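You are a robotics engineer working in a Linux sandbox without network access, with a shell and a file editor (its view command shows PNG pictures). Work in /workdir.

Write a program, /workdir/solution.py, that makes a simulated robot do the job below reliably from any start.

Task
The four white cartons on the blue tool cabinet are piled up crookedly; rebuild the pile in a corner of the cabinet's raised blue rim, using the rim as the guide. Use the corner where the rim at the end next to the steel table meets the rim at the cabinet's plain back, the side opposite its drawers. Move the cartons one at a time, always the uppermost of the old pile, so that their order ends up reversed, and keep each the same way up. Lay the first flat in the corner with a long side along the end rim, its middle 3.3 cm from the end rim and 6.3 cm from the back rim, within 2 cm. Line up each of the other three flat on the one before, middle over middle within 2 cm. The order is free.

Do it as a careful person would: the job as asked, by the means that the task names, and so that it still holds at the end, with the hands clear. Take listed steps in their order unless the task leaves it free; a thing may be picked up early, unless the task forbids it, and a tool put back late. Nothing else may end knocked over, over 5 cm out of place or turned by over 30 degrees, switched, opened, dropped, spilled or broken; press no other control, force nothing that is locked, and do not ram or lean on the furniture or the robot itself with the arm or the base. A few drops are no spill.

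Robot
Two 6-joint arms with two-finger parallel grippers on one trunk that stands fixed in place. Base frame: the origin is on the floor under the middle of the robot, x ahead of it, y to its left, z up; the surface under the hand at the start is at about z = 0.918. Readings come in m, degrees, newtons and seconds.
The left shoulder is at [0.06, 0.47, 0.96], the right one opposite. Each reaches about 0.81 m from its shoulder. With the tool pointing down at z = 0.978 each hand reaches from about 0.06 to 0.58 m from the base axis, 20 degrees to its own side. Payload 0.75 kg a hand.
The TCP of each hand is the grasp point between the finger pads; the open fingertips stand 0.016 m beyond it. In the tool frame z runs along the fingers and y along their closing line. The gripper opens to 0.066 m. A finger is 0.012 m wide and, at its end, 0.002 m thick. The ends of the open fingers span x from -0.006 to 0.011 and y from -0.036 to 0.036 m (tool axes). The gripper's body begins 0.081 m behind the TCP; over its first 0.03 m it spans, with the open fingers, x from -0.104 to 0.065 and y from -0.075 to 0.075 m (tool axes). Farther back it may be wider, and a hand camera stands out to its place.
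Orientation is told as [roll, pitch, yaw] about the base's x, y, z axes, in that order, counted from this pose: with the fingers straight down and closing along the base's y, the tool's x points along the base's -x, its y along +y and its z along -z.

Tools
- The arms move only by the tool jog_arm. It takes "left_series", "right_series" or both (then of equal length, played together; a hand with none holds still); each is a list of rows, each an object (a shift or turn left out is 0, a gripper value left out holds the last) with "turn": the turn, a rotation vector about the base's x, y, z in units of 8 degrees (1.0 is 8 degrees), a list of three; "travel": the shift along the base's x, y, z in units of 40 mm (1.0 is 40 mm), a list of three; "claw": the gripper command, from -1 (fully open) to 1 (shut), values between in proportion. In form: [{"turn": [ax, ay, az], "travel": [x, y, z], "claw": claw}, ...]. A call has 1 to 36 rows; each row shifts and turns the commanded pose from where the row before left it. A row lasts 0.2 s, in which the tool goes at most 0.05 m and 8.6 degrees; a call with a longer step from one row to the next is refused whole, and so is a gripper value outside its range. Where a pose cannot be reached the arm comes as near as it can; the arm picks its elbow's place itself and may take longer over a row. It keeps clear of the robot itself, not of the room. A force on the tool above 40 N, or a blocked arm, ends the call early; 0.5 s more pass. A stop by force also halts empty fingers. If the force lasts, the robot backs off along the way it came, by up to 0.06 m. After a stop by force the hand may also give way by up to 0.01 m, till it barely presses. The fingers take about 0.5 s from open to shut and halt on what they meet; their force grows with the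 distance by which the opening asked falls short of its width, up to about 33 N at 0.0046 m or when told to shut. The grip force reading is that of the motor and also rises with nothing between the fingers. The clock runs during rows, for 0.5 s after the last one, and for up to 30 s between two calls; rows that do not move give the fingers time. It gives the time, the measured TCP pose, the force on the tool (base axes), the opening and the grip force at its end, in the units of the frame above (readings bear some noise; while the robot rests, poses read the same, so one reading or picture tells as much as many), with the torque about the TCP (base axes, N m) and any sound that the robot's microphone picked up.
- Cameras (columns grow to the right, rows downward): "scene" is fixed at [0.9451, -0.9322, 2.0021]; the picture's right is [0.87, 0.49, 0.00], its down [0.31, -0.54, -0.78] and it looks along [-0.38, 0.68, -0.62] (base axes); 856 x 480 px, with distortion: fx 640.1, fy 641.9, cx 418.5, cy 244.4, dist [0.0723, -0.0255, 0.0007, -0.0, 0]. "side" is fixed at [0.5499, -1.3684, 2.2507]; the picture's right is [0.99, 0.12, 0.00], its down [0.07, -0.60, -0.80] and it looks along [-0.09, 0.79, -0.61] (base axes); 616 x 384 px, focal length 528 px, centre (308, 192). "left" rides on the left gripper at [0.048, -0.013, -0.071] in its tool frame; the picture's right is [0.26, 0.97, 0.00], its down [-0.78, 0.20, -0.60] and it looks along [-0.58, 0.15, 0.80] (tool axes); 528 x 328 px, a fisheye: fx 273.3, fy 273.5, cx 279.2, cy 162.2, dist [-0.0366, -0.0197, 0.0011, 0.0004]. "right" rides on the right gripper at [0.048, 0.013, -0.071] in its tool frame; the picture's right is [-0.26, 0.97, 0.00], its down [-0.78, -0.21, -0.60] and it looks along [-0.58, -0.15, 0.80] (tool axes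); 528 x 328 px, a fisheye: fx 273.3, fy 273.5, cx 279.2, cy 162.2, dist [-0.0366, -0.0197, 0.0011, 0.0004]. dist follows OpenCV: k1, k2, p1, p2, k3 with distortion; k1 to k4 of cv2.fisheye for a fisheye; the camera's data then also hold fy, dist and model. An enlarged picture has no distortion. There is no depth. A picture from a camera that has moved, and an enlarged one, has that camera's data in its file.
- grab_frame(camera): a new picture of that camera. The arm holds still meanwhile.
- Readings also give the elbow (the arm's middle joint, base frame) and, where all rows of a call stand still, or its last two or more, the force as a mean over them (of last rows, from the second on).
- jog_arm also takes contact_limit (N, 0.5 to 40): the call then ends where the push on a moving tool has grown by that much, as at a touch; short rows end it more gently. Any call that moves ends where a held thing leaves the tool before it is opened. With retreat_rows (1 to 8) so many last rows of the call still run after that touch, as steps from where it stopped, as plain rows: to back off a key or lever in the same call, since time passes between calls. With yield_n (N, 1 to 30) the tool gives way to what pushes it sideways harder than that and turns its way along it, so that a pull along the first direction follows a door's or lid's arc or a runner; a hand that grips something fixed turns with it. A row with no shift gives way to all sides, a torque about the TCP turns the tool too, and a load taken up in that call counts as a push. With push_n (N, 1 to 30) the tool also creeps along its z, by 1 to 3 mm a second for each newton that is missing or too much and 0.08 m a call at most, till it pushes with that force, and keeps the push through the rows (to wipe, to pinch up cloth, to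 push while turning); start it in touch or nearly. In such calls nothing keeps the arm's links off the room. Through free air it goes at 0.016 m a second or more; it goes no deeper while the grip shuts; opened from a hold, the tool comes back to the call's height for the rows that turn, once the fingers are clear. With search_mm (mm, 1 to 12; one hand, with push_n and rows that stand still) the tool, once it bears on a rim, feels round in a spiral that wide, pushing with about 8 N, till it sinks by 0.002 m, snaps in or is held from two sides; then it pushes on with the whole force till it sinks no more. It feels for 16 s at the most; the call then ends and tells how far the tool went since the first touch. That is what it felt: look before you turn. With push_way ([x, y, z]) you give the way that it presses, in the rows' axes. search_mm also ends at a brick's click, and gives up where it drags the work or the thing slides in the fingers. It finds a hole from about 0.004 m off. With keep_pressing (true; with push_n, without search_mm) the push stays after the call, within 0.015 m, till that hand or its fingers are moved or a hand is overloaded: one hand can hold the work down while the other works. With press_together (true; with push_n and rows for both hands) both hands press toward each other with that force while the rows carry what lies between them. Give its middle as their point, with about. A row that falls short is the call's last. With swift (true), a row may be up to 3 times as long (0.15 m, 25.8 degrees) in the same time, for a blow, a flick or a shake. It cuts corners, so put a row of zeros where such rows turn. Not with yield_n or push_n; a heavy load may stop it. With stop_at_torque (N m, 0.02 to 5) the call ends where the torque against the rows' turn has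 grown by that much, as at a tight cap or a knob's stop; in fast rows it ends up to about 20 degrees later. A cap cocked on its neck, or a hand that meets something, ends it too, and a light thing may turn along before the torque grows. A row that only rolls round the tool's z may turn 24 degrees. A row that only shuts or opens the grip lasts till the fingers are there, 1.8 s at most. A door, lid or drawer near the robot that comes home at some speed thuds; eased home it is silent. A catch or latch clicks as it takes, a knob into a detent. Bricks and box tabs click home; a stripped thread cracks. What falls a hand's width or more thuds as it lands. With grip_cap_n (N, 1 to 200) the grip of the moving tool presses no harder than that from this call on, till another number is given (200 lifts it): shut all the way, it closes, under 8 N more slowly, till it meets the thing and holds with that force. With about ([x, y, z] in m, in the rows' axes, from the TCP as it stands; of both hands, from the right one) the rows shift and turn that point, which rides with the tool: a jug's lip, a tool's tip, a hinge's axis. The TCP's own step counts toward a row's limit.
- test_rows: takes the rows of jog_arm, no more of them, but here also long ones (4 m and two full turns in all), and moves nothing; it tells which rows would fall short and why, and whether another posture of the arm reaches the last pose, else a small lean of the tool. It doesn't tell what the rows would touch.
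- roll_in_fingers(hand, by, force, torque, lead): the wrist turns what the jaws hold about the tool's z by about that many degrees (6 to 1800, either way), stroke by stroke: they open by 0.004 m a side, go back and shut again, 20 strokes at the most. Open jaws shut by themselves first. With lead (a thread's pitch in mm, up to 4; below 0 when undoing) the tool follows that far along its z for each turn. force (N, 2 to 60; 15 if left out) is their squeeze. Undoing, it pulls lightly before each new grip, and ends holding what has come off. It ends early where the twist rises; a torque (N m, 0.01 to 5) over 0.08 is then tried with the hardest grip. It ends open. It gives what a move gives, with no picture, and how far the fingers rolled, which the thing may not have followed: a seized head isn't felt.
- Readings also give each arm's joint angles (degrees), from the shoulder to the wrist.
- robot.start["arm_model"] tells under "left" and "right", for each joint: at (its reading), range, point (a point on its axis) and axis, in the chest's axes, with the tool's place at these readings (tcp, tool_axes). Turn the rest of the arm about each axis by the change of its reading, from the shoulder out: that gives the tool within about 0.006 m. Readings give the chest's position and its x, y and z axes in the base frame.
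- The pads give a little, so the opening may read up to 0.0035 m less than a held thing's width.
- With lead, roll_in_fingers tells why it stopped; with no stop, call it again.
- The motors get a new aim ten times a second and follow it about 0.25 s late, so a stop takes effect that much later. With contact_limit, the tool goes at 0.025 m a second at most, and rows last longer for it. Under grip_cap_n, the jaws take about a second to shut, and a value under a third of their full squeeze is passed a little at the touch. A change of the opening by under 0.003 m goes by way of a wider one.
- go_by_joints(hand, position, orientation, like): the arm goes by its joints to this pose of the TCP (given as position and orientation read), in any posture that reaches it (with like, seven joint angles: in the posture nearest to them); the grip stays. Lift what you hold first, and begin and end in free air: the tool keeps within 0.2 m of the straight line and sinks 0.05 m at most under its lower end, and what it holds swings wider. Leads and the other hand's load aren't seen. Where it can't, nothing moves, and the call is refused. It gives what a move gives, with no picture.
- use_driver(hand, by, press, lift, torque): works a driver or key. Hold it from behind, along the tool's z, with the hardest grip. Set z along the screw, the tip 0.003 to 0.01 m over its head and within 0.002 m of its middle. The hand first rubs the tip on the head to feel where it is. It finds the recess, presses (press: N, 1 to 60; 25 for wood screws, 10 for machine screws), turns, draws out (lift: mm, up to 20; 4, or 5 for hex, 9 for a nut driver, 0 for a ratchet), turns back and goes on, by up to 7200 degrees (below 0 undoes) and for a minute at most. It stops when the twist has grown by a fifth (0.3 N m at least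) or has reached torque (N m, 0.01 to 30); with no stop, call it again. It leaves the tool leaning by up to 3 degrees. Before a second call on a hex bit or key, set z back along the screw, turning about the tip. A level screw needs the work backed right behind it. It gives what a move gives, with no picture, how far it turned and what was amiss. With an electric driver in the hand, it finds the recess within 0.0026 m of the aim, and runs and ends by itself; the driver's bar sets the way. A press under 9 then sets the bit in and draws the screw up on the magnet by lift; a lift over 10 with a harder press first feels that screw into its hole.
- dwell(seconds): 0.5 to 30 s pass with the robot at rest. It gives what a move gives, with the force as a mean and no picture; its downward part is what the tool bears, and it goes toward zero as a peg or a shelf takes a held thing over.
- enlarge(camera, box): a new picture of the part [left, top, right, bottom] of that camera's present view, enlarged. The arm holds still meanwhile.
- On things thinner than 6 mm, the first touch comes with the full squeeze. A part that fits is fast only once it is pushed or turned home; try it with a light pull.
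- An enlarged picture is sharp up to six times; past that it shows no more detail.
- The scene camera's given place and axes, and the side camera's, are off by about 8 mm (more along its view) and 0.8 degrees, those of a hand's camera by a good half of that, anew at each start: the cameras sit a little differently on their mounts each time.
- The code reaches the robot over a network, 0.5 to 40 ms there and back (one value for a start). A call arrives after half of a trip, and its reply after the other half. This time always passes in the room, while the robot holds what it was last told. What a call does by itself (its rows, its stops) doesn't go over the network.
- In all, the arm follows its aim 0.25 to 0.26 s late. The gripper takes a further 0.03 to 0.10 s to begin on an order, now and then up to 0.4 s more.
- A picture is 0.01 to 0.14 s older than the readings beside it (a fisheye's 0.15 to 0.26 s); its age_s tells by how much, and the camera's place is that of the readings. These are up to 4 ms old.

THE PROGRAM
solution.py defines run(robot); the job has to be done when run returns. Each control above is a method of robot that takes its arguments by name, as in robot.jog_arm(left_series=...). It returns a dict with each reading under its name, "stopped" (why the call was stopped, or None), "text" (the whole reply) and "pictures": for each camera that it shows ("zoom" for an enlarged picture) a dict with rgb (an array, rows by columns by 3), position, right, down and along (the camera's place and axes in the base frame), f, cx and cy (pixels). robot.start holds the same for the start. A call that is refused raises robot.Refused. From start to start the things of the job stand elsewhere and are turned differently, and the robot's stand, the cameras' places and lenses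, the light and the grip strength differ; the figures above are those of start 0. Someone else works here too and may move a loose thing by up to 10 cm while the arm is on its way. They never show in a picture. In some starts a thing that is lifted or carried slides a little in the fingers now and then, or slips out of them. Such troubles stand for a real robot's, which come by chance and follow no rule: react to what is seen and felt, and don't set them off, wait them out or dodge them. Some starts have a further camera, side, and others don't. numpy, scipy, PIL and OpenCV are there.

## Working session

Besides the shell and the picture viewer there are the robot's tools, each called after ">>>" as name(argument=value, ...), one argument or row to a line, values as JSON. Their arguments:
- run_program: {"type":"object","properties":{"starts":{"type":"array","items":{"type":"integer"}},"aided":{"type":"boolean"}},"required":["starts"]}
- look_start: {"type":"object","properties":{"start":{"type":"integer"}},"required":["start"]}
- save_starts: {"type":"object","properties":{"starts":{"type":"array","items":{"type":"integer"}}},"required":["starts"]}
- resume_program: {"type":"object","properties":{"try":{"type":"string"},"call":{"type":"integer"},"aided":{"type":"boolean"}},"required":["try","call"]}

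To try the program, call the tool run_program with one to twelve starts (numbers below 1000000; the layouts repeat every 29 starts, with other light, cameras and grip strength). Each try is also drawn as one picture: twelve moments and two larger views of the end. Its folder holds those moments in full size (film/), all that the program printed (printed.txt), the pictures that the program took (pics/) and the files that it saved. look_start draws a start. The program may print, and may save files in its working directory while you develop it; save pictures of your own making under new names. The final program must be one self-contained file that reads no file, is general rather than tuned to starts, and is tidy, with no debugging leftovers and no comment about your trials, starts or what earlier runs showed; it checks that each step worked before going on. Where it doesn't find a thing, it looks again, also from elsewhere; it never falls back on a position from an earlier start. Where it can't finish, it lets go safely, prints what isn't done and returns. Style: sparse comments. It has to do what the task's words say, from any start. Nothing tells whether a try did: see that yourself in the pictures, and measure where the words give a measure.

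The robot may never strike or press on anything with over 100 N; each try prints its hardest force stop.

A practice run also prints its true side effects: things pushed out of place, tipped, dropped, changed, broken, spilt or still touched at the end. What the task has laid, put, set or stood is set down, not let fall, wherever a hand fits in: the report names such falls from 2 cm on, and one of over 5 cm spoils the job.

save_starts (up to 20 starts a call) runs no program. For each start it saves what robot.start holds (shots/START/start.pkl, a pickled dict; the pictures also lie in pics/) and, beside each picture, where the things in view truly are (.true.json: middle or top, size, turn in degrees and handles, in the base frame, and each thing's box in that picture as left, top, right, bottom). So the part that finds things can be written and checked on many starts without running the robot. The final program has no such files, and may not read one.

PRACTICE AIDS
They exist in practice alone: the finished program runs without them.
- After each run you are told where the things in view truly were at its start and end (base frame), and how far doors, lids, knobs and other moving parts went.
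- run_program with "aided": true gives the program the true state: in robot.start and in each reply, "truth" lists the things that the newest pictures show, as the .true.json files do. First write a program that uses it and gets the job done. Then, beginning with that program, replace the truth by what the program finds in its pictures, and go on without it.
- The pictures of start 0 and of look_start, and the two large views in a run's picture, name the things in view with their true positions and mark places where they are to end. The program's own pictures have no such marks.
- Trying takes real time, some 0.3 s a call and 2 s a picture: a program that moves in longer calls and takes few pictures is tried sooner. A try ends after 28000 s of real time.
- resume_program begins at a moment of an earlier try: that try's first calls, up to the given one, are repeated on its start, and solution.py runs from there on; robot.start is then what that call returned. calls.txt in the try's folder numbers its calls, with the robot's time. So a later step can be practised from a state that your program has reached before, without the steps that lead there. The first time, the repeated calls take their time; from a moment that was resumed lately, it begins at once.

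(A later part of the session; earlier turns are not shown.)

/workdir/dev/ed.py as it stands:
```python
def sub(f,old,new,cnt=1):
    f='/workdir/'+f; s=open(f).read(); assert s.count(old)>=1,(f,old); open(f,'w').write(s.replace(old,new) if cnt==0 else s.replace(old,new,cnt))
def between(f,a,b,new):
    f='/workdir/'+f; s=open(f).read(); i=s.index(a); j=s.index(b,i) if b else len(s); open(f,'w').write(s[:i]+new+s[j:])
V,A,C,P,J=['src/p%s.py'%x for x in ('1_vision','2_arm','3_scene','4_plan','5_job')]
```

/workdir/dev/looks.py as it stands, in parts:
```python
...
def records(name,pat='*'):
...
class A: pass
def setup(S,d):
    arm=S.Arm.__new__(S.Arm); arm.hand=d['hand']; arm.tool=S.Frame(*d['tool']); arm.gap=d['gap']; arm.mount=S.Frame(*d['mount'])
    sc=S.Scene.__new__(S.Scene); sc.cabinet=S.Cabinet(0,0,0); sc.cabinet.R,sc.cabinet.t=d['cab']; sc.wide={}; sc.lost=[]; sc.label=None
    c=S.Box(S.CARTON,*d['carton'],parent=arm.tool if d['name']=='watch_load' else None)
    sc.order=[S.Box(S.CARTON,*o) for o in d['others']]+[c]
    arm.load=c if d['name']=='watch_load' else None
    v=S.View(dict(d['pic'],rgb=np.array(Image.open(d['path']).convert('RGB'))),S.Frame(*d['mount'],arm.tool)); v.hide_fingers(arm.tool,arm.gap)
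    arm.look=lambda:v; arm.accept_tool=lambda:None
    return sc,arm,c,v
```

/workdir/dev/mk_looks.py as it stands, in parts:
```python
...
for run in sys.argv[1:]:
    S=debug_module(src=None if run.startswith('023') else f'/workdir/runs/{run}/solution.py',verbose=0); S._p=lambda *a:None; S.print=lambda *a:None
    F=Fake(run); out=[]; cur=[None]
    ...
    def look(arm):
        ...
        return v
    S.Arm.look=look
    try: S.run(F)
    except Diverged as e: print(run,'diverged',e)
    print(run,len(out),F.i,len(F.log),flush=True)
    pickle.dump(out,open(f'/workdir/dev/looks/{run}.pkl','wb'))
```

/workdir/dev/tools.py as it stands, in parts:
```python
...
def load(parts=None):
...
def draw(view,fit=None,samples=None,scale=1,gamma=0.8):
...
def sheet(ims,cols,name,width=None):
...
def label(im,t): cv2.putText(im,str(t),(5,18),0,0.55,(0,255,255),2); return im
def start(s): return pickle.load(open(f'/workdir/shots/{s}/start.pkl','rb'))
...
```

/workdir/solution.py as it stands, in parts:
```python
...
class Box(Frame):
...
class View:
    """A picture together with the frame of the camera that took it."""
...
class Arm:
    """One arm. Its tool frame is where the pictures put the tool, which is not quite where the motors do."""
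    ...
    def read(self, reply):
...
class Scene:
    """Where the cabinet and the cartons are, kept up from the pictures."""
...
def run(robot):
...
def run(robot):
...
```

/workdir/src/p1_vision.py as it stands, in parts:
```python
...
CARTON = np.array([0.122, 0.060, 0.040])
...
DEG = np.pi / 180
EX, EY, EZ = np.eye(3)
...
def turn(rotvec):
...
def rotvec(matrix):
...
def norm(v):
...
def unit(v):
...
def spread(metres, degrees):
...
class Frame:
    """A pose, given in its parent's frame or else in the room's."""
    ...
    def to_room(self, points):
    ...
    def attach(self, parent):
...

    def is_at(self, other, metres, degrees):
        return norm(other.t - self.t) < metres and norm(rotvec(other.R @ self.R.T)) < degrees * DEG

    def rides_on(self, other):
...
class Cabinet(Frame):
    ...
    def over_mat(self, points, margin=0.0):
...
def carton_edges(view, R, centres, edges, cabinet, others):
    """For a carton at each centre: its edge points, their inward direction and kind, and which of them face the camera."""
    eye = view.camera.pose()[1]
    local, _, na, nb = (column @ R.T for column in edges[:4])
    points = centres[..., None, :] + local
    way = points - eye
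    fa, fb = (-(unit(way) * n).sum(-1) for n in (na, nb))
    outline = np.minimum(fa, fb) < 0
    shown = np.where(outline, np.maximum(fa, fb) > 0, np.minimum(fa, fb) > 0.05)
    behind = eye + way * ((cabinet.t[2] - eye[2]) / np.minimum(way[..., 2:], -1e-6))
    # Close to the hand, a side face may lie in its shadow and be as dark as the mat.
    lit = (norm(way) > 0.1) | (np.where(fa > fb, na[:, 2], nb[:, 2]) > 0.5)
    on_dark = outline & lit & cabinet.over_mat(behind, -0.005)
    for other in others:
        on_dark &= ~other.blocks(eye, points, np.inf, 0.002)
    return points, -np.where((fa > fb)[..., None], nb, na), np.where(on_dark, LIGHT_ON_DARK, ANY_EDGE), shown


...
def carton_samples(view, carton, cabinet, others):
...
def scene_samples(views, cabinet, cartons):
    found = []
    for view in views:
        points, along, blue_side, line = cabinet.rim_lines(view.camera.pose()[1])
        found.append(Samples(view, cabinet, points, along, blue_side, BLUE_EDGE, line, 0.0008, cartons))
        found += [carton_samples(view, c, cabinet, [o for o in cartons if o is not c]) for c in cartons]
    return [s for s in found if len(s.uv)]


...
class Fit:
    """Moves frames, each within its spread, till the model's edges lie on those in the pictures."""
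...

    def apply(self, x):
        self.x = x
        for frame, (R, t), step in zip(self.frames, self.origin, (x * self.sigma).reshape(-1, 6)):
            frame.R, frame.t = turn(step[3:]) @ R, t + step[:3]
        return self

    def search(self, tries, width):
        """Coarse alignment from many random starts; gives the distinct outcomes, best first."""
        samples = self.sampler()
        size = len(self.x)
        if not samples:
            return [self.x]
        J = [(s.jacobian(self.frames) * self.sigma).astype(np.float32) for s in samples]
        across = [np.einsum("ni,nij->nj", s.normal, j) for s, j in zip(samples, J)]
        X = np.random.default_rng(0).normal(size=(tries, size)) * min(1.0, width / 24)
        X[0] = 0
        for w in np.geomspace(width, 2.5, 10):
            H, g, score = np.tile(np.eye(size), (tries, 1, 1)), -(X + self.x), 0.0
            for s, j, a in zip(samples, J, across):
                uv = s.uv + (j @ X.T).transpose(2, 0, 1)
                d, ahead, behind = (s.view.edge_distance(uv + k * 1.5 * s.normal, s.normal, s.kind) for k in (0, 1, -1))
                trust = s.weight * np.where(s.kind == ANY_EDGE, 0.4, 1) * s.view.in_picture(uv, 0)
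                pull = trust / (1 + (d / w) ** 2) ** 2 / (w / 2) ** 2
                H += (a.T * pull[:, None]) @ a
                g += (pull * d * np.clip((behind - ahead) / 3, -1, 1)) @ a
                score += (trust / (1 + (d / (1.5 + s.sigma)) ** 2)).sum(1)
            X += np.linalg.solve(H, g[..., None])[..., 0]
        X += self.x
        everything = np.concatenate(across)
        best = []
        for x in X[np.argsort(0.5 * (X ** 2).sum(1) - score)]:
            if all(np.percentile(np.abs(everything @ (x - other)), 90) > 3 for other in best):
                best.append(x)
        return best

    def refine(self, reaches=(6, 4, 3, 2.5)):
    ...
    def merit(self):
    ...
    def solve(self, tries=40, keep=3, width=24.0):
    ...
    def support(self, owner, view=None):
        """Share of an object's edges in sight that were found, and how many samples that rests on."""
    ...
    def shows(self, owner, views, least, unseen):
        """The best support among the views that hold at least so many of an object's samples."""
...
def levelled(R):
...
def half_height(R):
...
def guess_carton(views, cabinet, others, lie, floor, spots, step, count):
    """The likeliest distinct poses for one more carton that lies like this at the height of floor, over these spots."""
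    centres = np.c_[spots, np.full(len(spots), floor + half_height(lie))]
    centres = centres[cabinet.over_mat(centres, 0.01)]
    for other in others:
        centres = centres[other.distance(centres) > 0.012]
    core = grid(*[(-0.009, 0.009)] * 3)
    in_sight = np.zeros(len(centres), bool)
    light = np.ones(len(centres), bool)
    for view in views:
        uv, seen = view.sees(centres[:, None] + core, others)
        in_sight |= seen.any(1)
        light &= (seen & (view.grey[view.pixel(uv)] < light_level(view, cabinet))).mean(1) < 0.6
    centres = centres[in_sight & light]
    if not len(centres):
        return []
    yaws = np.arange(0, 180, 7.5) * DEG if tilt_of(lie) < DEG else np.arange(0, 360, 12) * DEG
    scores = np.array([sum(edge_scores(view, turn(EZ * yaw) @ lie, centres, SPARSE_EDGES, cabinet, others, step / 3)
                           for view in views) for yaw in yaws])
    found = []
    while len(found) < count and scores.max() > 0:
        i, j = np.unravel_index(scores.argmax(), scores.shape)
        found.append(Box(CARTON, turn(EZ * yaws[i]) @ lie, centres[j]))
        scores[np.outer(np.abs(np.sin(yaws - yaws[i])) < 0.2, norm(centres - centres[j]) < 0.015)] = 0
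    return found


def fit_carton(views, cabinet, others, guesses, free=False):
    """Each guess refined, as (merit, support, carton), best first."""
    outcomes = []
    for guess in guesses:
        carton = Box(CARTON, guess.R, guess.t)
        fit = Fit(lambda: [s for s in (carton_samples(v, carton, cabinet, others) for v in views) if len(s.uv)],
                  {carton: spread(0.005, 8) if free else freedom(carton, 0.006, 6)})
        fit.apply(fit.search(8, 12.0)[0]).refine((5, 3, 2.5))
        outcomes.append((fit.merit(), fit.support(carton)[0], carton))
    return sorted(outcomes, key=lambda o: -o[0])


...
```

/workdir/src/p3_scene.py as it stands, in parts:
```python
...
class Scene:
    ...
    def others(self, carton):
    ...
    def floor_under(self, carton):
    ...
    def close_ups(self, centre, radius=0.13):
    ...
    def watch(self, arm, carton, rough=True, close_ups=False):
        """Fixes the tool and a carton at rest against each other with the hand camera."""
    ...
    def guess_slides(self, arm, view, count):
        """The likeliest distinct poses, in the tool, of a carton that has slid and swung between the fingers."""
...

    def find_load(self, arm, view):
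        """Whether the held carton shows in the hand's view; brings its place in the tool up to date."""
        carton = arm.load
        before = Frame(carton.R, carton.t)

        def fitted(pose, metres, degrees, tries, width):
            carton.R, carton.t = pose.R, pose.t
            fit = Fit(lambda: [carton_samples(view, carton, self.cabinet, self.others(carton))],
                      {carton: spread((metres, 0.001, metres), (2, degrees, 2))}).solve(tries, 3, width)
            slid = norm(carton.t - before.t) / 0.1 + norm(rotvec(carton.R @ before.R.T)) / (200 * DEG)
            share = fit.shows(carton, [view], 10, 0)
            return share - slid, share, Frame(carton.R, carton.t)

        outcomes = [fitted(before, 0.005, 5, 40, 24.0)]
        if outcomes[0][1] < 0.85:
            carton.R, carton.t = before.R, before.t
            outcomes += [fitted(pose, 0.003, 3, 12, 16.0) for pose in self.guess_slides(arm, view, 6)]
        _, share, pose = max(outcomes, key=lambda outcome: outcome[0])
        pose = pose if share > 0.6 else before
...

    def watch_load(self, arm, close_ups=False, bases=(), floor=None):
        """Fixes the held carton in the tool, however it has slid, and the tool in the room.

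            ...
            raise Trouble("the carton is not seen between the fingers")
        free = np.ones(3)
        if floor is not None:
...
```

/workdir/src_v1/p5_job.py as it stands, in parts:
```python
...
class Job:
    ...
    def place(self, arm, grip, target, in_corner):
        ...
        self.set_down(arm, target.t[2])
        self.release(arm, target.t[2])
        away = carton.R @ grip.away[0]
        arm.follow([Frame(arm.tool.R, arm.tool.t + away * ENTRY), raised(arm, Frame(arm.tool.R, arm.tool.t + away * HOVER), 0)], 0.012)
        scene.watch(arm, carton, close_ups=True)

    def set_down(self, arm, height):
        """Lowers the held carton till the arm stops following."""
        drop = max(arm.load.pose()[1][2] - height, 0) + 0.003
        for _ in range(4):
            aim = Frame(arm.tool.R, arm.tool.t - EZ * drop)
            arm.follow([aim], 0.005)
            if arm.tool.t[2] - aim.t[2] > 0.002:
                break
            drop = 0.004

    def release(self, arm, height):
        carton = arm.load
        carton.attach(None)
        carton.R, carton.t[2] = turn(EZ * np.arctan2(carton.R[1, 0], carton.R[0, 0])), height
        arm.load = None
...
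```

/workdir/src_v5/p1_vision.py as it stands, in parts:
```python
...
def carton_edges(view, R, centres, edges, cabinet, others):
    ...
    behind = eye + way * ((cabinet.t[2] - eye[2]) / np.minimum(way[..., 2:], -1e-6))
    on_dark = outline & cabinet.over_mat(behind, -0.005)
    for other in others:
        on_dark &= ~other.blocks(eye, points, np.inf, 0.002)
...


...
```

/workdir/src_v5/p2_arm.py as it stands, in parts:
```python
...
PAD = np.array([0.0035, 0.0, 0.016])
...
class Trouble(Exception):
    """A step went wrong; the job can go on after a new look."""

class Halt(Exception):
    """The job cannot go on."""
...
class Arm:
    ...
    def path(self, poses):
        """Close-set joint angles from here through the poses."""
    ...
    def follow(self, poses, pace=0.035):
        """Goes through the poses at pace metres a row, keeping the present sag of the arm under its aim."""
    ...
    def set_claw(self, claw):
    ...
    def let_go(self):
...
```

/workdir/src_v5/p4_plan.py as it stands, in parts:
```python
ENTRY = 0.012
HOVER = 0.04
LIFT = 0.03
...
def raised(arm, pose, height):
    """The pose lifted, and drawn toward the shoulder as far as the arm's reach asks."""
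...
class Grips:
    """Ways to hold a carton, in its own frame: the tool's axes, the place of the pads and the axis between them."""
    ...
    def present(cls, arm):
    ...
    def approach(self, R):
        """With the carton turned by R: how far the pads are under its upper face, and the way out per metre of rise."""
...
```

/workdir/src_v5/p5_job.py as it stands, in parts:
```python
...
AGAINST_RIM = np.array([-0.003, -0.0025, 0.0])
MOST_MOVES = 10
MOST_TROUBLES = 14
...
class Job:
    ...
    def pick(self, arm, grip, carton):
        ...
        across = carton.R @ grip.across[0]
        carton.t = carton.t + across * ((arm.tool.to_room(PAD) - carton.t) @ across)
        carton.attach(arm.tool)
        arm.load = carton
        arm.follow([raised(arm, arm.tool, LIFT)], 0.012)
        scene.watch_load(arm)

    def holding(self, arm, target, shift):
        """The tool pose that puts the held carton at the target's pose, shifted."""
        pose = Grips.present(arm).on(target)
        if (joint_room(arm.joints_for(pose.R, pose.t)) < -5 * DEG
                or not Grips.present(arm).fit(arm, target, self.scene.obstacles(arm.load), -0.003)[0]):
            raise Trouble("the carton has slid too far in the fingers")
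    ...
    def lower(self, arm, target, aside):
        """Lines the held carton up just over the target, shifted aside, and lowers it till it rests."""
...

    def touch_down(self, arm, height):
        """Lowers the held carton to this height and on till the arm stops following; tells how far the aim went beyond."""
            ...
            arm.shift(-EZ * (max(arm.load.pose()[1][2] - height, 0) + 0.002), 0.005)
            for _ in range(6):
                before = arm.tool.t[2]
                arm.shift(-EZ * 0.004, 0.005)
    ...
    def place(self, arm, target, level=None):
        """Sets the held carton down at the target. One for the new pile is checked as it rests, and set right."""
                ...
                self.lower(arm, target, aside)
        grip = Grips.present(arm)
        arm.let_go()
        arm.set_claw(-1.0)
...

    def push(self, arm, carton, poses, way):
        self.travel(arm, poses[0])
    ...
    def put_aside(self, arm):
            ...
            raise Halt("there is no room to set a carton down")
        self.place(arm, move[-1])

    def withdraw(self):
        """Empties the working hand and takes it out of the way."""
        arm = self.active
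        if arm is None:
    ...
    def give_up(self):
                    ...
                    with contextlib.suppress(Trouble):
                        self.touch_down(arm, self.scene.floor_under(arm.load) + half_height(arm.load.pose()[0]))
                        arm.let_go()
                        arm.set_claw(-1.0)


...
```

View /workdir/view/s.png

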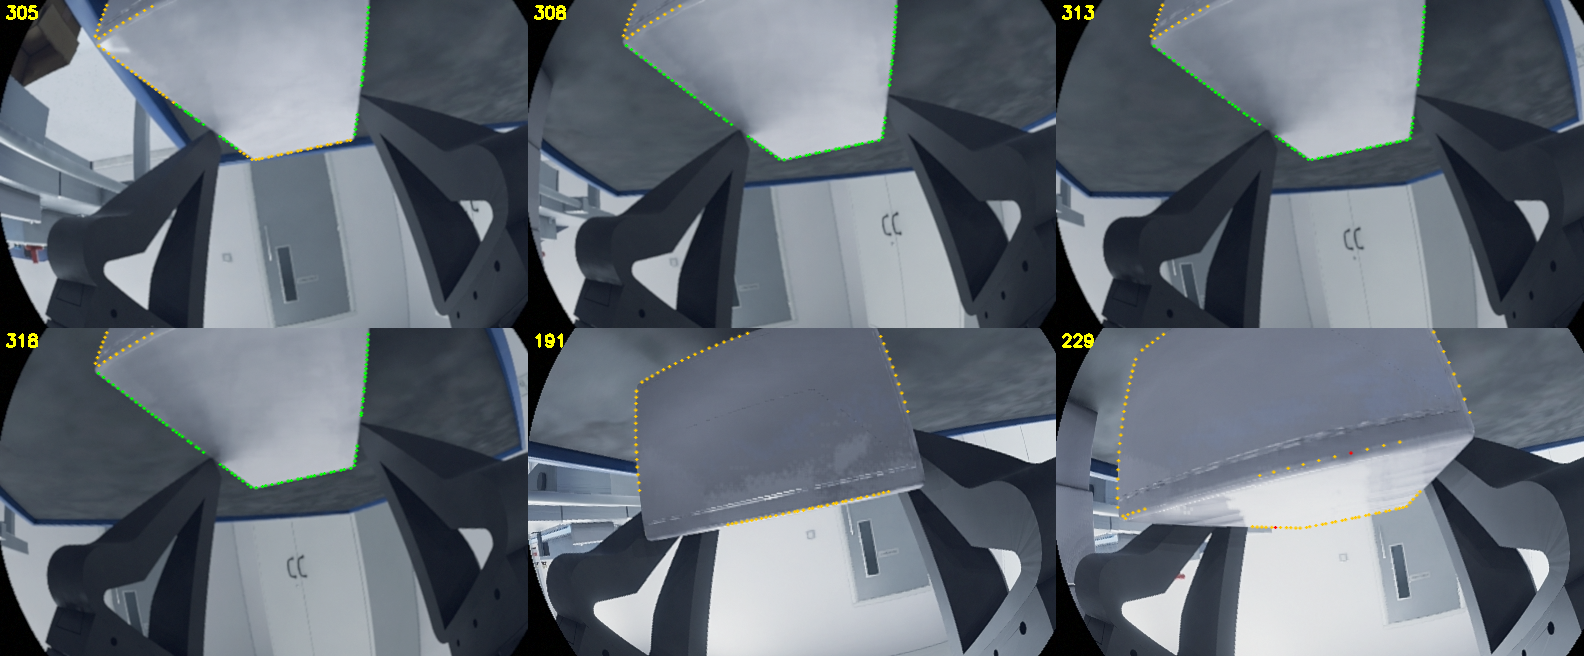

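```bash
cd /workdir/dev; cat > _e.py <<'EOF'
from ed import *
between(C,'''    def find_load(self''','''    def watch_load(self, arm''','''    def find_load(self, arm, view):
        """Whether the held carton shows in the hand's view; brings its place in the tool up to date."""
        carton = arm.load
        before, outcomes = Frame(carton.R, carton.t), []
        for pose in (before, *self.guess_slides(arm, view, NG)):
            carton.R, carton.t = pose.R, pose.t
            fit = Fit(lambda: [carton_samples(view, carton, self.cabinet, self.others(carton))],
                      {carton: spread((0.004, 0.001, 0.004), (2, 4, 2))}).solve(*SOLVE)
            slid = norm(carton.t - before.t) / PM + norm(rotvec(carton.R @ before.R.T)) / (PD * DEG)
            outcomes.append((fit.merit() + 0.5*(fit.x**2).sum()*UNDO - slid, fit.shows(carton, [view], 10, 0), Frame(carton.R, carton.t)))
        _, share, pose = max(outcomes, key=lambda outcome: outcome[0])
        self.outcomes = outcomes
        pose = pose if share > 0.6 else before
        carton.R, carton.t = pose.R, pose.t
        return share > 0.6

''')
sub(V,'''        samples = self.sampler()
        size = len(self.x)
        if not samples:''','''        samples = self.samples()
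        size = len(self.x)
        if not samples:''')
sub(V,'''            samples = self.sampler()
            if not samples:''','''            samples = self.samples()
            if not samples:''')
sub(V,'''    def apply(self, x):''','''    def samples(self):
        return [s for s in self.sampler() if len(s.uv)]

    def apply(self, x):''')
sub(V,'''    return [s for s in found if len(s.uv)]
''','''    return found
''')
sub(V,'''        fit = Fit(lambda: [s for s in (carton_samples(v, carton, cabinet, others) for v in views) if len(s.uv)],
''','''        fit = Fit(lambda: [carton_samples(view, carton, cabinet, others) for view in views],
''')
EOF
python3 _e.py; cd ..; cat > dev/t_l4.py <<'EOF'
import sys,time; sys.path.insert(0,'/workdir')
from dev.looks import *
S=load(); part=int(sys.argv[1]); rng=np.random.default_rng(part)
S.NG=6; S.SOLVE=(12,2,16.0); S.PM=0.02; S.PD=20; S.UNDO=0
for a in sys.argv[2:]: exec(a,S.__dict__)
R=records('watch_load')
R=[d for d in R if not(d['run']=='023_start219' and d['call']>=305)][part::5]
errs=[];T=[]
for n,d in enumerate(R):
    sc,arm,c,v=setup(S,d); true=S.Frame(*d['after'])
    down=arm.tool.R.T@-S.EZ; down[1]=0
    sl=rng.uniform(0,0.026)*S.unit(down)+rng.normal(size=3)*[.003,0,.003]; sw=S.turn(S.EY*rng.normal()*6*S.DEG)
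    c.R,c.t=sw@true.R,S.PAD+sw@(true.t-sl-S.PAD)
    t0=time.time(); ok=sc.find_load(arm,v); T.append(time.time()-t0)
    e=(S.norm(c.t-true.t)*1000,S.norm(S.rotvec(c.R@true.R.T))*57.3); errs.append(e)
    if not ok or e[0]>4 or e[1]>4:
        f=S.Fit(lambda:[S.carton_samples(v,c,sc.cabinet,sc.others(c))],{c:S.spread(0.0001,0.01)}).refine((3,2.5))
        got=c.t-true.t,S.rotvec(c.R@true.R.T)
        near=[o for o in sc.outcomes if o[2].is_at(true,0.003,3)]
        c.R,c.t=true.R,true.t
        g=S.Fit(lambda:[S.carton_samples(v,c,sc.cabinet,sc.others(c))],{c:S.spread(0.0001,0.01)}).refine((3,2.5))
        print(d['run'],d['call'],ok,'%.2f/%d'%f.support(c),'merit %.1f true %.1f (%.2f/%d)'%(f.merit(),g.merit(),*g.support(c)),'found' if near else 'MISSED','slide',fmt(sl*1000,'%.0f'),'%.0f'%(S.rotvec(sw)[1]*57.3),'err',fmt(got[0]*1000,'%.0f'),fmt(got[1]*57.3,'%.0f'))
print(len(errs),np.percentile(errs,[50,90,97,100],axis=0).round(1).T,'time',np.percentile(T,[50,100]).round(1))
EOF
(./py dev/t_l4.py 0 > /tmp/a.txt 2>&1 & ./py dev/t_l4.py 1 > /tmp/b.txt 2>&1; wait); cat /tmp/a.txt /tmp/b.txt
```

```text
013_start55 33 True 0.98/76 merit 16.5 true 16.8 (1.00/75) MISSED slide 15 0 6 -3 err 9 -0 5 -0 9 1
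013_start55 84 True 0.87/95 merit 20.4 true 15.2 (0.98/62) found slide 24 0 11 -8 err -7 -0 -7 1 -12 -0
013_start66 27 True 0.82/69 merit 14.3 true 11.0 (1.00/39) MISSED slide 2 0 4 6 err -7 -0 -10 1 -12 -1
013_start77 37 True 0.97/66 merit 16.9 true 17.0 (0.92/69) MISSED slide 23 0 10 -1 err 7 -0 4 0 4 0
013_start77 106 True 0.73/101 merit 15.4 true 11.1 (1.00/38) found slide 1 0 1 -6 err -7 -1 -12 1 -28 -1
013_start77 152 True 0.52/64 merit 5.1 true 23.6 (0.99/101) MISSED slide 10 0 15 -0 err -6 1 17 3 35 1
014_start66 121 False 0.10/51 merit -1.7 true 9.4 (1.00/30) MISSED slide 11 0 -5 -4 err -10 -0 5 -0 -4 -0
014_start85 40 True 0.76/63 merit 10.1 true 10.4 (0.99/41) MISSED slide 8 0 7 -2 err 13 0 -21 -1 20 -0
014_start86 119 True 0.94/84 merit 19.9 true 15.2 (0.99/63) MISSED slide 11 0 4 -6 err -6 0 -8 -0 -10 -0
023_start211 30 True 0.88/72 merit 16.3 true 15.4 (0.82/73) MISSED slide 11 0 3 -4 err 5 -0 3 -0 2 -0
023_start211 121 True 0.77/84 merit 16.3 true 13.2 (1.00/48) MISSED slide 13 0 6 -3 err -11 -0 -11 1 -17 -1
023_start211 165 True 0.85/71 merit 11.6 true 23.9 (0.97/103) MISSED slide 12 0 17 5 err 1 -0 -29 -0 28 -1
023_start213 39 True 0.95/58 merit 15.4 true 15.8 (1.00/61) MISSED slide 8 0 7 1 err 10 0 5 0 7 1
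023_start219 204 True 0.84/87 merit 16.6 true 16.5 (0.96/72) found slide 12 0 13 6 err -3 0 4 -0 0 -0
023_start221 37 True 0.85/77 merit 16.4 true 16.6 (0.81/79) found slide 14 0 13 -0 err 13 -0 -11 1 2 0
023_start222 107 True 0.85/58 merit 10.1 true 24.1 (0.99/101) MISSED slide 10 0 13 7 err -5 0 -17 -0 27 0
023_start229 66 True 0.94/90 merit 22.4 true 17.1 (0.99/77) MISSED slide 13 0 8 -7 err 19 0 10 0 21 -1
023_start230 35 True 0.86/103 merit 21.5 true 16.0 (0.98/67) found slide 4 0 4 9 err -7 0 -3 0 -9 -1
023_start231 52 True 0.89/84 merit 19.5 true 12.9 (1.00/47) found slide -2 0 1 -6 err -6 0 -6 -1 -10 1
125 [[ 0.1  9.8 17.5 29. ]
 [ 0.2  8.3 22.6 35.4]] time [0.5 0.7]
013_start55 36 True 0.67/111 merit 15.7 true 15.9 (0.96/75) MISSED slide 15 0 1 5 err -20 0 -0 2 -22 2
013_start66 30 True 0.71/97 merit 14.5 true 10.7 (0.99/38) MISSED slide 10 0 4 -2 err 5 0 -8 -1 -9 -0
013_start66 101 True 0.86/58 merit 10.2 true 11.8 (1.00/41) MISSED slide 16 0 13 -16 err -19 -0 12 0 6 0
013_start66 146 True 0.92/100 merit 18.4 true 23.9 (0.98/103) MISSED slide 12 0 15 1 err 8 -0 -26 -0 34 -0
013_start80 112 False 0.12/101 merit -2.6 true 27.3 (0.99/114) MISSED slide 12 0 10 3 err -12 0 -9 0 3 0
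014_start61 151 True 0.88/153 merit 27.0 true 24.5 (0.89/128) found slide -3 0 4 -2 err -4 -1 -5 0 -7 1
014_start66 35 True 0.84/89 merit 17.7 true 10.8 (1.00/39) MISSED slide 9 0 6 -1 err 5 -0 3 -0 -1 -0
014_start66 127 True 0.74/62 merit 10.9 true 9.9 (1.00/32) MISSED slide 6 0 1 -4 err 6 0 6 1 -12 -0
014_start85 25 True 0.85/98 merit 20.5 true 15.4 (1.00/61) MISSED slide 17 0 8 6 err -7 -0 -4 1 -10 -1
014_start86 31 True 0.66/162 merit 20.5 true 22.6 (0.93/109) MISSED slide 11 0 12 4 err -25 0 -11 -1 -33 1
023_start211 33 True 0.89/74 merit 15.7 true 16.6 (0.86/73) found slide 22 0 12 3 err -29 0 -5 0 11 1
023_start211 125 True 0.76/82 merit 15.6 true 13.5 (1.00/50) MISSED slide 14 0 10 -5 err -8 1 -17 1 -20 -1
023_start213 25 True 0.93/81 merit 18.8 true 15.7 (0.87/70) MISSED slide 20 0 11 -1 err 5 0 3 -0 2 -1
023_start219 83 True 0.86/75 merit 16.9 true 18.6 (0.88/81) found slide 5 0 6 2 err 4 0 3 0 2 -0
023_start219 211 True 0.79/96 merit 16.5 true 17.2 (0.96/76) found slide 14 0 17 -1 err -5 0 5 0 0 -0
023_start221 202 True 0.87/80 merit 17.5 true 17.7 (0.86/80) MISSED slide 8 0 7 8 err 6 -0 6 1 4 1
023_start222 136 True 0.84/85 merit 18.4 true 13.0 (1.00/47) found slide 6 0 3 1 err -8 -0 -8 0 -13 -1
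023_start222 180 True 0.46/65 merit 4.5 true 25.2 (1.00/104) MISSED slide 13 0 13 2 err -15 -0 18 0 29 -0
023_start229 69 True 0.78/115 merit 19.8 true 17.1 (0.99/77) MISSED slide 15 0 8 -1 err -9 -0 -1 -0 -11 0
023_start229 319 True 0.85/85 merit 17.4 true 20.5 (0.97/86) MISSED slide 14 0 12 -3 err -0 1 10 1 2 1
023_start230 39 True 0.78/89 merit 16.0 true 10.6 (0.96/44) MISSED slide 11 0 7 -11 err -15 -0 17 1 -6 -0
124 [[ 0.1  8.7 23.2 29.7]
 [ 0.2  5.8 20.5 33.9]] time [0.5 0.7]
```

```bash
cd /workdir; cp -r src /tmp/src_new; python3 - <<'EOF'
f='/workdir/dev/mk_looks.py'; s=open(f).read()
s=s.replace("src=None if run.startswith('023') else f'/workdir/runs/{run}/solution.py'","src=f'/workdir/runs/{run}/solution.py'")
s=s.replace("    S.Arm.look=look\n","""    S.Arm.look=look
    oldfix=S.Scene.fixed_view
    def fixed(sc,pic,cam):
        v=oldfix(sc,pic,cam)
        if cur[0]: cur[0][0].setdefault('close',[]).append(dict(path=F.paths[F.i,'zoom'],pic=F.log[F.i][2]['pictures']['zoom'],cam=cam.pose(),screens=[(b.half*2,b.R,b.t) for b in v.screens]))
        return v
    S.Scene.fixed_view=fixed
""")
open(f,'w').write(s)
f='/workdir/dev/looks.py'; s=open(f).read()
s=s.replace("    arm.look=lambda:v;","""    close=[]
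    for i,k in enumerate(d.get('close',[])):
        w=A(); w.camera=S.Frame(*k['cam']); sc.wide[i]=w
        u=S.View(dict(k['pic'],rgb=np.array(Image.open(k['path']).convert('RGB'))),S.Frame(parent=w.camera)); u.screens=[S.Box(*b) for b in k['screens']]; close.append(u)
    sc.close=close; sc.close_ups=lambda *a:list(close)
    arm.look=lambda:v;""")
open(f,'w').write(s)
EOF
(timeout 575 ./py dev/mk_looks.py 023_start206 023_start211 023_start213 023_start219 023_start221 023_start222 014_start61 014_start66 014_start72 014_start73 013_start68 013_start80 > /tmp/a.txt 2>&1 &
timeout 575 ./py dev/mk_looks.py 023_start223 023_start226 023_start228 023_start229 023_start230 023_start231 014_start78 014_start83 014_start85 014_start86 013_start55 013_start77 > /tmp/b.txt 2>&1; wait); cat /tmp/a.txt /tmp/b.txt | tr '\n' ';' | cut -c1-900
```

```text
023_start206 34 182 183;023_start211 32 177 178;023_start213 49 267 268;023_start219 69 376 377;023_start221 41 218 219;023_start222 35 201 202;014_start61 32 172 173;014_start66 33 179 180;014_start72 32 177 178;014_start73 34 187 188;013_start68 44 255 256;013_start80 33 188 189;023_start223 37 200 201;023_start226 32 177 178;023_start228 64 339 340;023_start229 60 335 336;023_start230 54 290 291;023_start231 71 392 393;014_start78 32 175 176;014_start83 62 322 323;014_start85 49 258 259;
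```

```bash
cd /workdir; cat > dev/t_l5.py <<'EOF'
import sys,time; sys.path.insert(0,'/workdir')
from dev.looks import *
S=load(); part=int(sys.argv[1]); rng=np.random.default_rng(part)
R=[d for d in records('watch_load') if d.get('close') and d['args'].get('floor') is None]
R=[d for d in R if not(d['run']=='023_start219' and d['call']>=305)]
out=[]
def samp(sc,c,vs): return lambda:[S.carton_samples(v,c,sc.cabinet,sc.others(c)) for v in vs]
for n,d in enumerate(R):
  if n%2!=part%2: continue
  sc,arm,c,v=setup(S,d); true=S.Frame(*d['after']); close=sc.close[:1] if n%3==0 else sc.close
  for rep in range(3):
    down=arm.tool.R.T@-S.EZ; down[1]=0; down=S.unit(down)
    sl=rng.uniform(0,0.03)*down+rng.normal(size=3)*[.003,0,.003]; sw=S.turn(S.EY*rng.normal()*6*S.DEG)
    if rep==0: sl*=0; sw=np.eye(3)
    before=S.Frame(sw@true.R,S.PAD+sw@(true.t-sl-S.PAD))
    starts=[('d%d'%(s*1000),S.Frame(before.R,before.t+down*s)) for s in (0,0.008,0.016,0.024,0.032)]
    c.R,c.t=before.R,before.t
    f=S.Fit(samp(sc,c,close),{c:S.spread((0.015,0.002,0.015),(1,12,1))}).solve(80,3,48.0)
    afar=S.Frame(c.R,c.t*[1,0,1]+before.t*[0,1,0]); starts.append(('afar',afar)); ash=f.shows(c,close,25,0)
    cands=[]
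    for name,p in starts:
        c.R,c.t=p.R,p.t
        f=S.Fit(samp(sc,c,[v]),{c:S.spread((0.005,0.001,0.005),(2,5,2))}).solve()
        g=S.Fit(samp(sc,c,close),{arm.tool:S.spread(0.0035,1.5)}).solve(8,1,12.0)
        cands.append(dict(name=name,h=f.shows(c,[v],10,0),hn=f.support(c)[1],hm=f.merit(),f=g.shows(c,close,25,1),fm=g.merit(),x2=(g.x**2).sum(),
            et=S.norm(c.t-true.t)*1000,er=S.norm(S.rotvec(c.R@true.R.T))*57.3,dt=S.norm(c.t-before.t)*1000,dr=S.norm(S.rotvec(c.R@before.R.T))*57.3,
            at=S.norm(c.t-afar.t)*1000,ar=S.norm(S.rotvec(c.R@afar.R.T))*57.3))
        g.apply(0*g.x)
    out.append(dict(run=d['run'],call=d['call'],rep=rep,c=cands,ash=ash,aerr=(S.norm(afar.t-true.t)*1000,S.norm(S.rotvec(afar.R@true.R.T))*57.3),n=len(close),sl=S.norm(sl)*1000))
pickle.dump(out,open(f'/tmp/l5_{part}.pkl','wb')); print(len(out))
EOF
time (./py dev/t_l5.py 0 > /tmp/a.txt 2>&1 & ./py dev/t_l5.py 1 > /tmp/b.txt 2>&1; wait); cat /tmp/a.txt /tmp/b.txt
cat > dev/t_l6.py <<'EOF'
import pickle,numpy as np
O=sum((pickle.load(open(f'/tmp/l5_{p}.pkl','rb')) for p in (0,1)),[])
print('afar err',np.percentile([o['aerr'] for o in O],[50,90,97,100],axis=0).round(1).T)
def ev(name,names,key,show=False):
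    r=[]
    for rep in (0,1):
        E=[]
        for o in O:
            if (o['rep']>0)!=rep: continue
            b=max((c for c in o['c'] if names is None or c['name'] in names),key=lambda c:key(c,o)); E.append((b['et'],b['er']))
            if show and (b['et']>5 or b['er']>5): print('   ',o['run'],o['call'],o['rep'],o['n'],'sl %.0f'%o['sl'],np.round(o['aerr']),{k:round(float(x),2) if k!='name' else x for k,x in b.items() if k in('name','h','hn','f','x2','et','er')},'best et %.0f'%min(c['et'] for c in o['c']))
        E=np.array(E); r.append('%d/%d bad, max %.0f'%(((E[:,0]>5)|(E[:,1]>5)).sum(),len(E),E[:,0].max()))
    print('%-28s'%name,r)
D=['d0','d8','d16','d24','d32']
ev('near only',['d0'],lambda c,o:0)
ev('oracle down',D,lambda c,o:-c['et']-c['er'])
ev('oracle afar',['d0','afar'],lambda c,o:-c['et']-c['er'])
ev('oracle all',None,lambda c,o:-c['et']-c['er'])
ev('afar only',['afar'],lambda c,o:0)
for nm,N in (('down',D),('afar',['d0','afar']),('all',None)):
    ev(nm+' hand',N,lambda c,o:c['h']-c['dt']/400)
    ev(nm+' hand+fixed',N,lambda c,o:c['h']+c['f']-0.02*c['x2']-c['dt']/400)
    ev(nm+' hand+dist',N,lambda c,o:c['h']-c['at']/50-c['ar']/50)
    ev(nm+' hand+dist2',N,lambda c,o:c['h']-c['at']/100-c['ar']/100)
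ev('x',['d0','afar'],lambda c,o:c['h']-c['at']/50-c['ar']/50,True)
EOF
./py dev/t_l6.py
```

```text
168
165
afar err [[ 2.2  4.6  7.8 16.8]
 [ 1.   2.1  2.9  4.5]]
near only                    ['0/111 bad, max 2', '127/222 bad, max 38']
oracle down                  ['0/111 bad, max 2', '9/222 bad, max 8']
oracle afar                  ['0/111 bad, max 2', '1/222 bad, max 5']
oracle all                   ['0/111 bad, max 2', '0/222 bad, max 4']
afar only                    ['3/111 bad, max 21', '4/222 bad, max 21']
down hand                    ['1/111 bad, max 9', '19/222 bad, max 38']
down hand+fixed              ['0/111 bad, max 3', '9/222 bad, max 29']
down hand+dist               ['0/111 bad, max 3', '10/222 bad, max 17']
down hand+dist2              ['0/111 bad, max 3', '10/222 bad, max 17']
afar hand                    ['1/111 bad, max 5', '8/222 bad, max 38']
afar hand+fixed              ['0/111 bad, max 4', '1/222 bad, max 5']
afar hand+dist               ['0/111 bad, max 4', '1/222 bad, max 5']
afar hand+dist2              ['1/111 bad, max 5', '1/222 bad, max 5']
all hand                     ['2/111 bad, max 9', '8/222 bad, max 38']
all hand+fixed               ['0/111 bad, max 4', '0/222 bad, max 4']
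all hand+dist                ['0/111 bad, max 4', '1/222 bad, max 5']
all hand+dist2               ['1/111 bad, max 5', '1/222 bad, max 5']
    023_start211 33 2 2 sl 17 [4. 1.] {'name': 'afar', 'h': 0.91, 'hn': 70.0, 'f': 0.93, 'x2': 4.46, 'et': 5.28, 'er': 1.95} best et 0
x                            ['0/111 bad, max 4', '1/222 bad, max 5']
real	1m46.904s
user	3m29.324s
sys	0m0.638s
```

```bash
cd /workdir; cp src_v5/* src/; cd dev; cat > _e.py <<'EOF'
from ed import *
sub(V,'''    on_dark = outline & cabinet.over_mat(behind, -0.005)
''','''    # Close to the hand, a side face may lie in its shadow and be as dark as the mat.
    lit = (norm(way) > 0.1) | (np.where(fa > fb, na[:, 2], nb[:, 2]) > 0.5)
    on_dark = outline & lit & cabinet.over_mat(behind, -0.005)
''')
sub(V,'''        samples = self.sampler()
        size = len(self.x)
        if not samples:''','''        samples = self.samples()
        size = len(self.x)
        if not samples:''')
sub(V,'''            samples = self.sampler()
            if not samples:''','''            samples = self.samples()
            if not samples:''')
sub(V,'''    def apply(self, x):''','''    def samples(self):
        return [s for s in self.sampler() if len(s.uv)]

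    def apply(self, x):''')
sub(V,'''    return [s for s in found if len(s.uv)]
''','''    return found
''')
sub(V,'''        fit = Fit(lambda: [s for s in (carton_samples(v, carton, cabinet, others) for v in views) if len(s.uv)],
''','''        fit = Fit(lambda: [carton_samples(view, carton, cabinet, others) for view in views],
''')
sub(V,'''    def is_at(self, other, metres, degrees):
        return norm(other.t - self.t) < metres and norm(rotvec(other.R @ self.R.T)) < degrees * DEG
''','''    def off(self, other, metres, degrees):
        """How far this pose is from the other, in units of so many metres and degrees."""
        return max(norm(other.t - self.t) / metres, norm(rotvec(other.R @ self.R.T)) / (degrees * DEG))

    def is_at(self, other, metres, degrees):
        return self.off(other, metres, degrees) < 1
''')
sub(A,'''class Halt(Exception):''','''class Unseen(Trouble):
    """The fingers hold something, but no picture shows how."""


class Halt(Exception):''')
between(C,'''    def watch_load(self, arm''','''        free = np.ones(3)''','''    def fit_load(self, carton, views, start, slide, tries=40, width=24.0):
        """How well the held carton shows in the views, and at which pose in the tool, when fitted from start."""
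        trial = Box(CARTON, start.R, start.t, carton.parent)
        fit = Fit(lambda: [carton_samples(view, trial, self.cabinet, self.others(carton)) for view in views], {trial: slide})
        return fit.solve(tries, 3, width).shows(trial, views, 15, 0), Frame(trial.R, trial.t)

    def find_load(self, arm, close_ups):
        """Fixes the held carton in the tool and gives the views. The fixed cameras tell if it has slid a long way."""
        carton, views = arm.load, [arm.look()]
        little, much = spread((0.005, 0.001, 0.005), (2, 5, 2)), spread((0.015, 0.002, 0.015), (1, 12, 1))
        share, pose = self.fit_load(carton, views, carton, little)
        if close_ups or share < 0.85:
            views += self.close_ups(carton.pose()[1] - EZ * 0.03)
            trust, rough = self.fit_load(carton, views[1:], carton, much, 80, 48.0)
            if trust < 0.6:
                trust, rough = 0.0, Frame(carton.R, carton.t - 0.02 * arm.tool.R[2])
            rough.t[1] = carton.t[1]
            share, pose = max((share, pose), self.fit_load(carton, views[:1], rough, little), (0.75 * trust, rough),
                              key=lambda outcome: outcome[0] - trust * outcome[1].off(rough, 0.04, 40))
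        if share < 0.6:
            raise Unseen("the carton is not seen between the fingers")
        carton.R, carton.t = pose.R, pose.t
        return views

    def watch_load(self, arm, close_ups=False, bases=(), floor=None):
        """Fixes the held carton in the tool, and the tool in the room.

        The bases must still show where they were. If the carton rests on a floor, that gives its height.
        """
        carton, views = arm.load, self.find_load(arm, close_ups)
''')
sub(J,'''        carton.t = carton.t + across * ((arm.tool.to_room(PAD) - carton.t) @ across)
        carton.attach(arm.tool)
        arm.load = carton
        arm.follow([raised(arm, arm.tool, LIFT)], 0.012)
        scene.watch_load(arm)
''','''        carton.t = carton.t + across * ((arm.tool.to_room(PAD) - carton.t) @ across)
        rest = Box(CARTON, carton.R, carton.t)
        carton.attach(arm.tool)
        arm.load = carton
        arm.follow([raised(arm, arm.tool, LIFT)], 0.012)
        scene.watch_load(arm)
        if Grips.present(arm).approach(rest.R)[0][0] < LEAST_HOLD:
            self.lower(arm, rest, 0)
            self.release(arm, rest.t[2])
            raise Trouble("the carton hung by its edge")
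''')
sub(J,'''MOST_MOVES = 10''','''LEAST_HOLD = 0.006
MOST_MOVES = 10''')
sub(J,'''    def touch_down(self, arm, height):''','''    def touch_down(self, arm, height, steps=6):''')
sub(J,'''            for _ in range(6):
                before = arm.tool.t[2]''','''            for _ in range(steps):
                before = arm.tool.t[2]''')
between(J,'''        grip = Grips.present(arm)
        arm.let_go()''','''    def push(self''','''        self.release(arm, target.t[2])

    def release(self, arm, height):
        """Lets go of a carton that rests at this height, draws the fingers out and sees where it lies."""
        grip, carton = Grips.present(arm), arm.let_go()
        arm.set_claw(-1.0)
        carton.R, carton.t[2] = levelled(carton.R), height
        (depth,), (away,) = grip.approach(carton.R)
        out = [Frame(arm.tool.R, arm.tool.t + carton.R @ away * max(depth + above, 0)) for above in (-0.005, ENTRY, HOVER)]
        arm.follow([*out[:2], raised(arm, out[2], 0)], 0.012)
        self.scene.watch(arm, carton, close_ups=True)

    def set_down_by_feel(self, arm):
        R, t = arm.load.pose()
        height = self.scene.floor_under(arm.load) + half_height(R)
        self.touch_down(arm, min(t[2], height + 0.04), 16)
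        self.release(arm, height)

''')
sub(J,'''        self.place(arm, move[-1])
''','''        try:
            self.place(arm, move[-1])
        except Unseen:
            self.set_down_by_feel(arm)
''')
sub(J,'''                        self.touch_down(arm, self.scene.floor_under(arm.load) + half_height(arm.load.pose()[0]))
                        arm.let_go()
                        arm.set_claw(-1.0)
''','''                        self.set_down_by_feel(arm)
''')
EOF
python3 _e.py; cd ..; cat > dev/t_l7.py <<'EOF'
import sys,time; sys.path.insert(0,'/workdir')
from dev.looks import *
S=load(); part=int(sys.argv[1]); rng=np.random.default_rng(part+10)
R=[d for d in records('watch_load') if d.get('close') and d['args'].get('floor') is None]
E={0:[],1:[]}
for n,d in enumerate(R):
  if n%2!=part%2: continue
  sc,arm,c,v=setup(S,d); true=S.Frame(*d['after'])
  if d['run']=='023_start219' and d['call']>=305:
    if d['call']<=323:
      sc.watch_load(arm,close_ups=True); print('219',d['call'],fmt((c.t-d['carton'][1])*1000),'tool',fmt((arm.tool.t-d['tool'][1])*1000))
    continue
  if n%3==0: sc.close_ups=lambda *a:sc.close[:1]
  for rep in range(3):
    down=S.unit(arm.tool.R.T@-S.EZ*[1,0,1])
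    sl=rng.uniform(0,0.03)*down+rng.normal(size=3)*[.003,0,.003]; sw=S.turn(S.EY*rng.normal()*6*S.DEG)
    c.R,c.t=(sw@true.R,S.PAD+sw@(true.t-sl-S.PAD)) if rep else d['carton']
    try: sc.find_load(arm,True); ok=True
    except S.Unseen: ok=False
    e=(S.norm(c.t-true.t)*1000,S.norm(S.rotvec(c.R@true.R.T))*57.3); E[rep>0].append(e)
    if not ok or max(e)>3.5: print(d['run'],d['call'],rep,ok,n%3==0,fmt(e))
for k in E: print(k,len(E[k]),np.percentile(E[k],[50,90,97,100],axis=0).round(1).T.tolist())
EOF
time (./py dev/t_l7.py 0 > /tmp/a.txt 2>&1 & ./py dev/t_l7.py 1 > /tmp/b.txt 2>&1; wait); cat /tmp/a.txt /tmp/b.txt
```

```text
014_start66 30 0 True False    3.7    0.5
014_start66 30 1 True False    3.7    0.5
014_start66 30 2 True False    3.7    0.5
023_start211 33 0 True False    5.3    1.9
219 313   16.6   -0.3   23.0 tool   -0.9   -1.2    0.5
219 323   16.6   -0.2   23.0 tool   -0.5   -0.9    0.5
0 56 [[0.2, 1.4, 2.6, 5.3], [0.4, 1.5, 1.9, 2.2]]
1 112 [[0.2, 1.5, 2.0, 3.7], [0.4, 1.1, 2.0, 2.3]]
219 308   16.6   -0.2   22.9 tool   -0.5   -0.6    0.8
219 318   16.6   -0.3   23.0 tool   -0.5   -0.8    0.3
023_start231 250 0 True False   16.8    1.1
023_start231 250 1 True False   16.5    1.1
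023_start231 250 2 True False   16.2    1.1
0 55 [[0.2, 1.1, 3.0, 16.8], [0.4, 1.2, 2.0, 2.5]]
1 110 [[0.2, 1.2, 3.1, 16.5], [0.4, 1.2, 2.0, 3.2]]
real	0m50.744s
user	1m39.271s
sys	0m0.301s
```

```bash
cd /workdir; cat > dev/_a.py <<'EOF'
import sys; sys.path.insert(0,'/workdir')
from dev.looks import *
S=load(); ims=[]
for run,call in (('023_start231',250),('023_start211',33),('014_start66',30)):
    d=[d for d in records('watch_load',run) if d['call']==call][0]
    sc,arm,c,v=setup(S,d)
    little, much = S.spread((0.005, 0.001, 0.005), (2, 5, 2)), S.spread((0.015, 0.002, 0.015), (1, 12, 1))
    a=sc.fit_load(c,[v],c,little); r=sc.fit_load(c,sc.close,c,much,80,48.); b=sc.fit_load(c,[v],r[1],little)
    for n,(s,p) in zip(('near','rough','reseated'),(a,r,b)): print(run,n,'%.2f'%s,fmt((p.t-d['after'][1])*1000),fmt(S.rotvec(p.R@d['after'][0].T)*57.3))
    print('tool moved',fmt(arm.tool.R.T@(d['tool_after'][1]-d['tool'][1])*1000),fmt(S.rotvec(d['tool_after'][0]@d['tool'][0].T)*57.3))
    for p,u in ((a[1],v),(r[1],sc.close[0]),(r[1],sc.close[-1])):
        c.R,c.t=p.R,p.t
        f=S.Fit(lambda:[S.carton_samples(u,c,sc.cabinet,sc.others(c))],{c:S.spread(0.0001,0.01)}).refine((3,2.5)); im=draw(u,f); ims.append(label(cv2.resize(im,(528,int(im.shape[0]*528/im.shape[1])),interpolation=cv2.INTER_AREA),run))
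sheet(ims,3,'s.png')
EOF
./py dev/_a.py
```

```text
023_start231 near 1.00   -0.2   -0.0   -0.2    0.7   -0.5   -0.2
023_start231 rough 0.98   16.2   -6.1    4.6    0.6    0.9    0.1
023_start231 reseated 0.76   10.2   -4.4   -7.5    0.1   -0.5    0.3
tool moved    0.0    1.2   -0.8    0.2    0.3    0.2
023_start211 near 0.86   -0.0    0.1    0.1   -0.2   -0.0    0.1
023_start211 rough 0.94    3.8    1.9   -2.2    0.2    0.4   -0.4
023_start211 reseated 0.86    4.5    1.1    2.9   -1.3    2.0   -0.9
tool moved    2.5    1.2   -2.6   -0.2    0.1   -0.1
014_start66 near 1.00   -0.2    0.1   -0.2   -0.4   -0.2    0.5
014_start66 rough 0.88    3.0    0.5   -1.4    0.7   -0.2   -0.6
014_start66 reseated 1.00    3.1    0.2    2.1   -0.5    0.5   -0.2
tool moved    1.4    0.4   -1.6   -0.5   -0.3   -0.8
```

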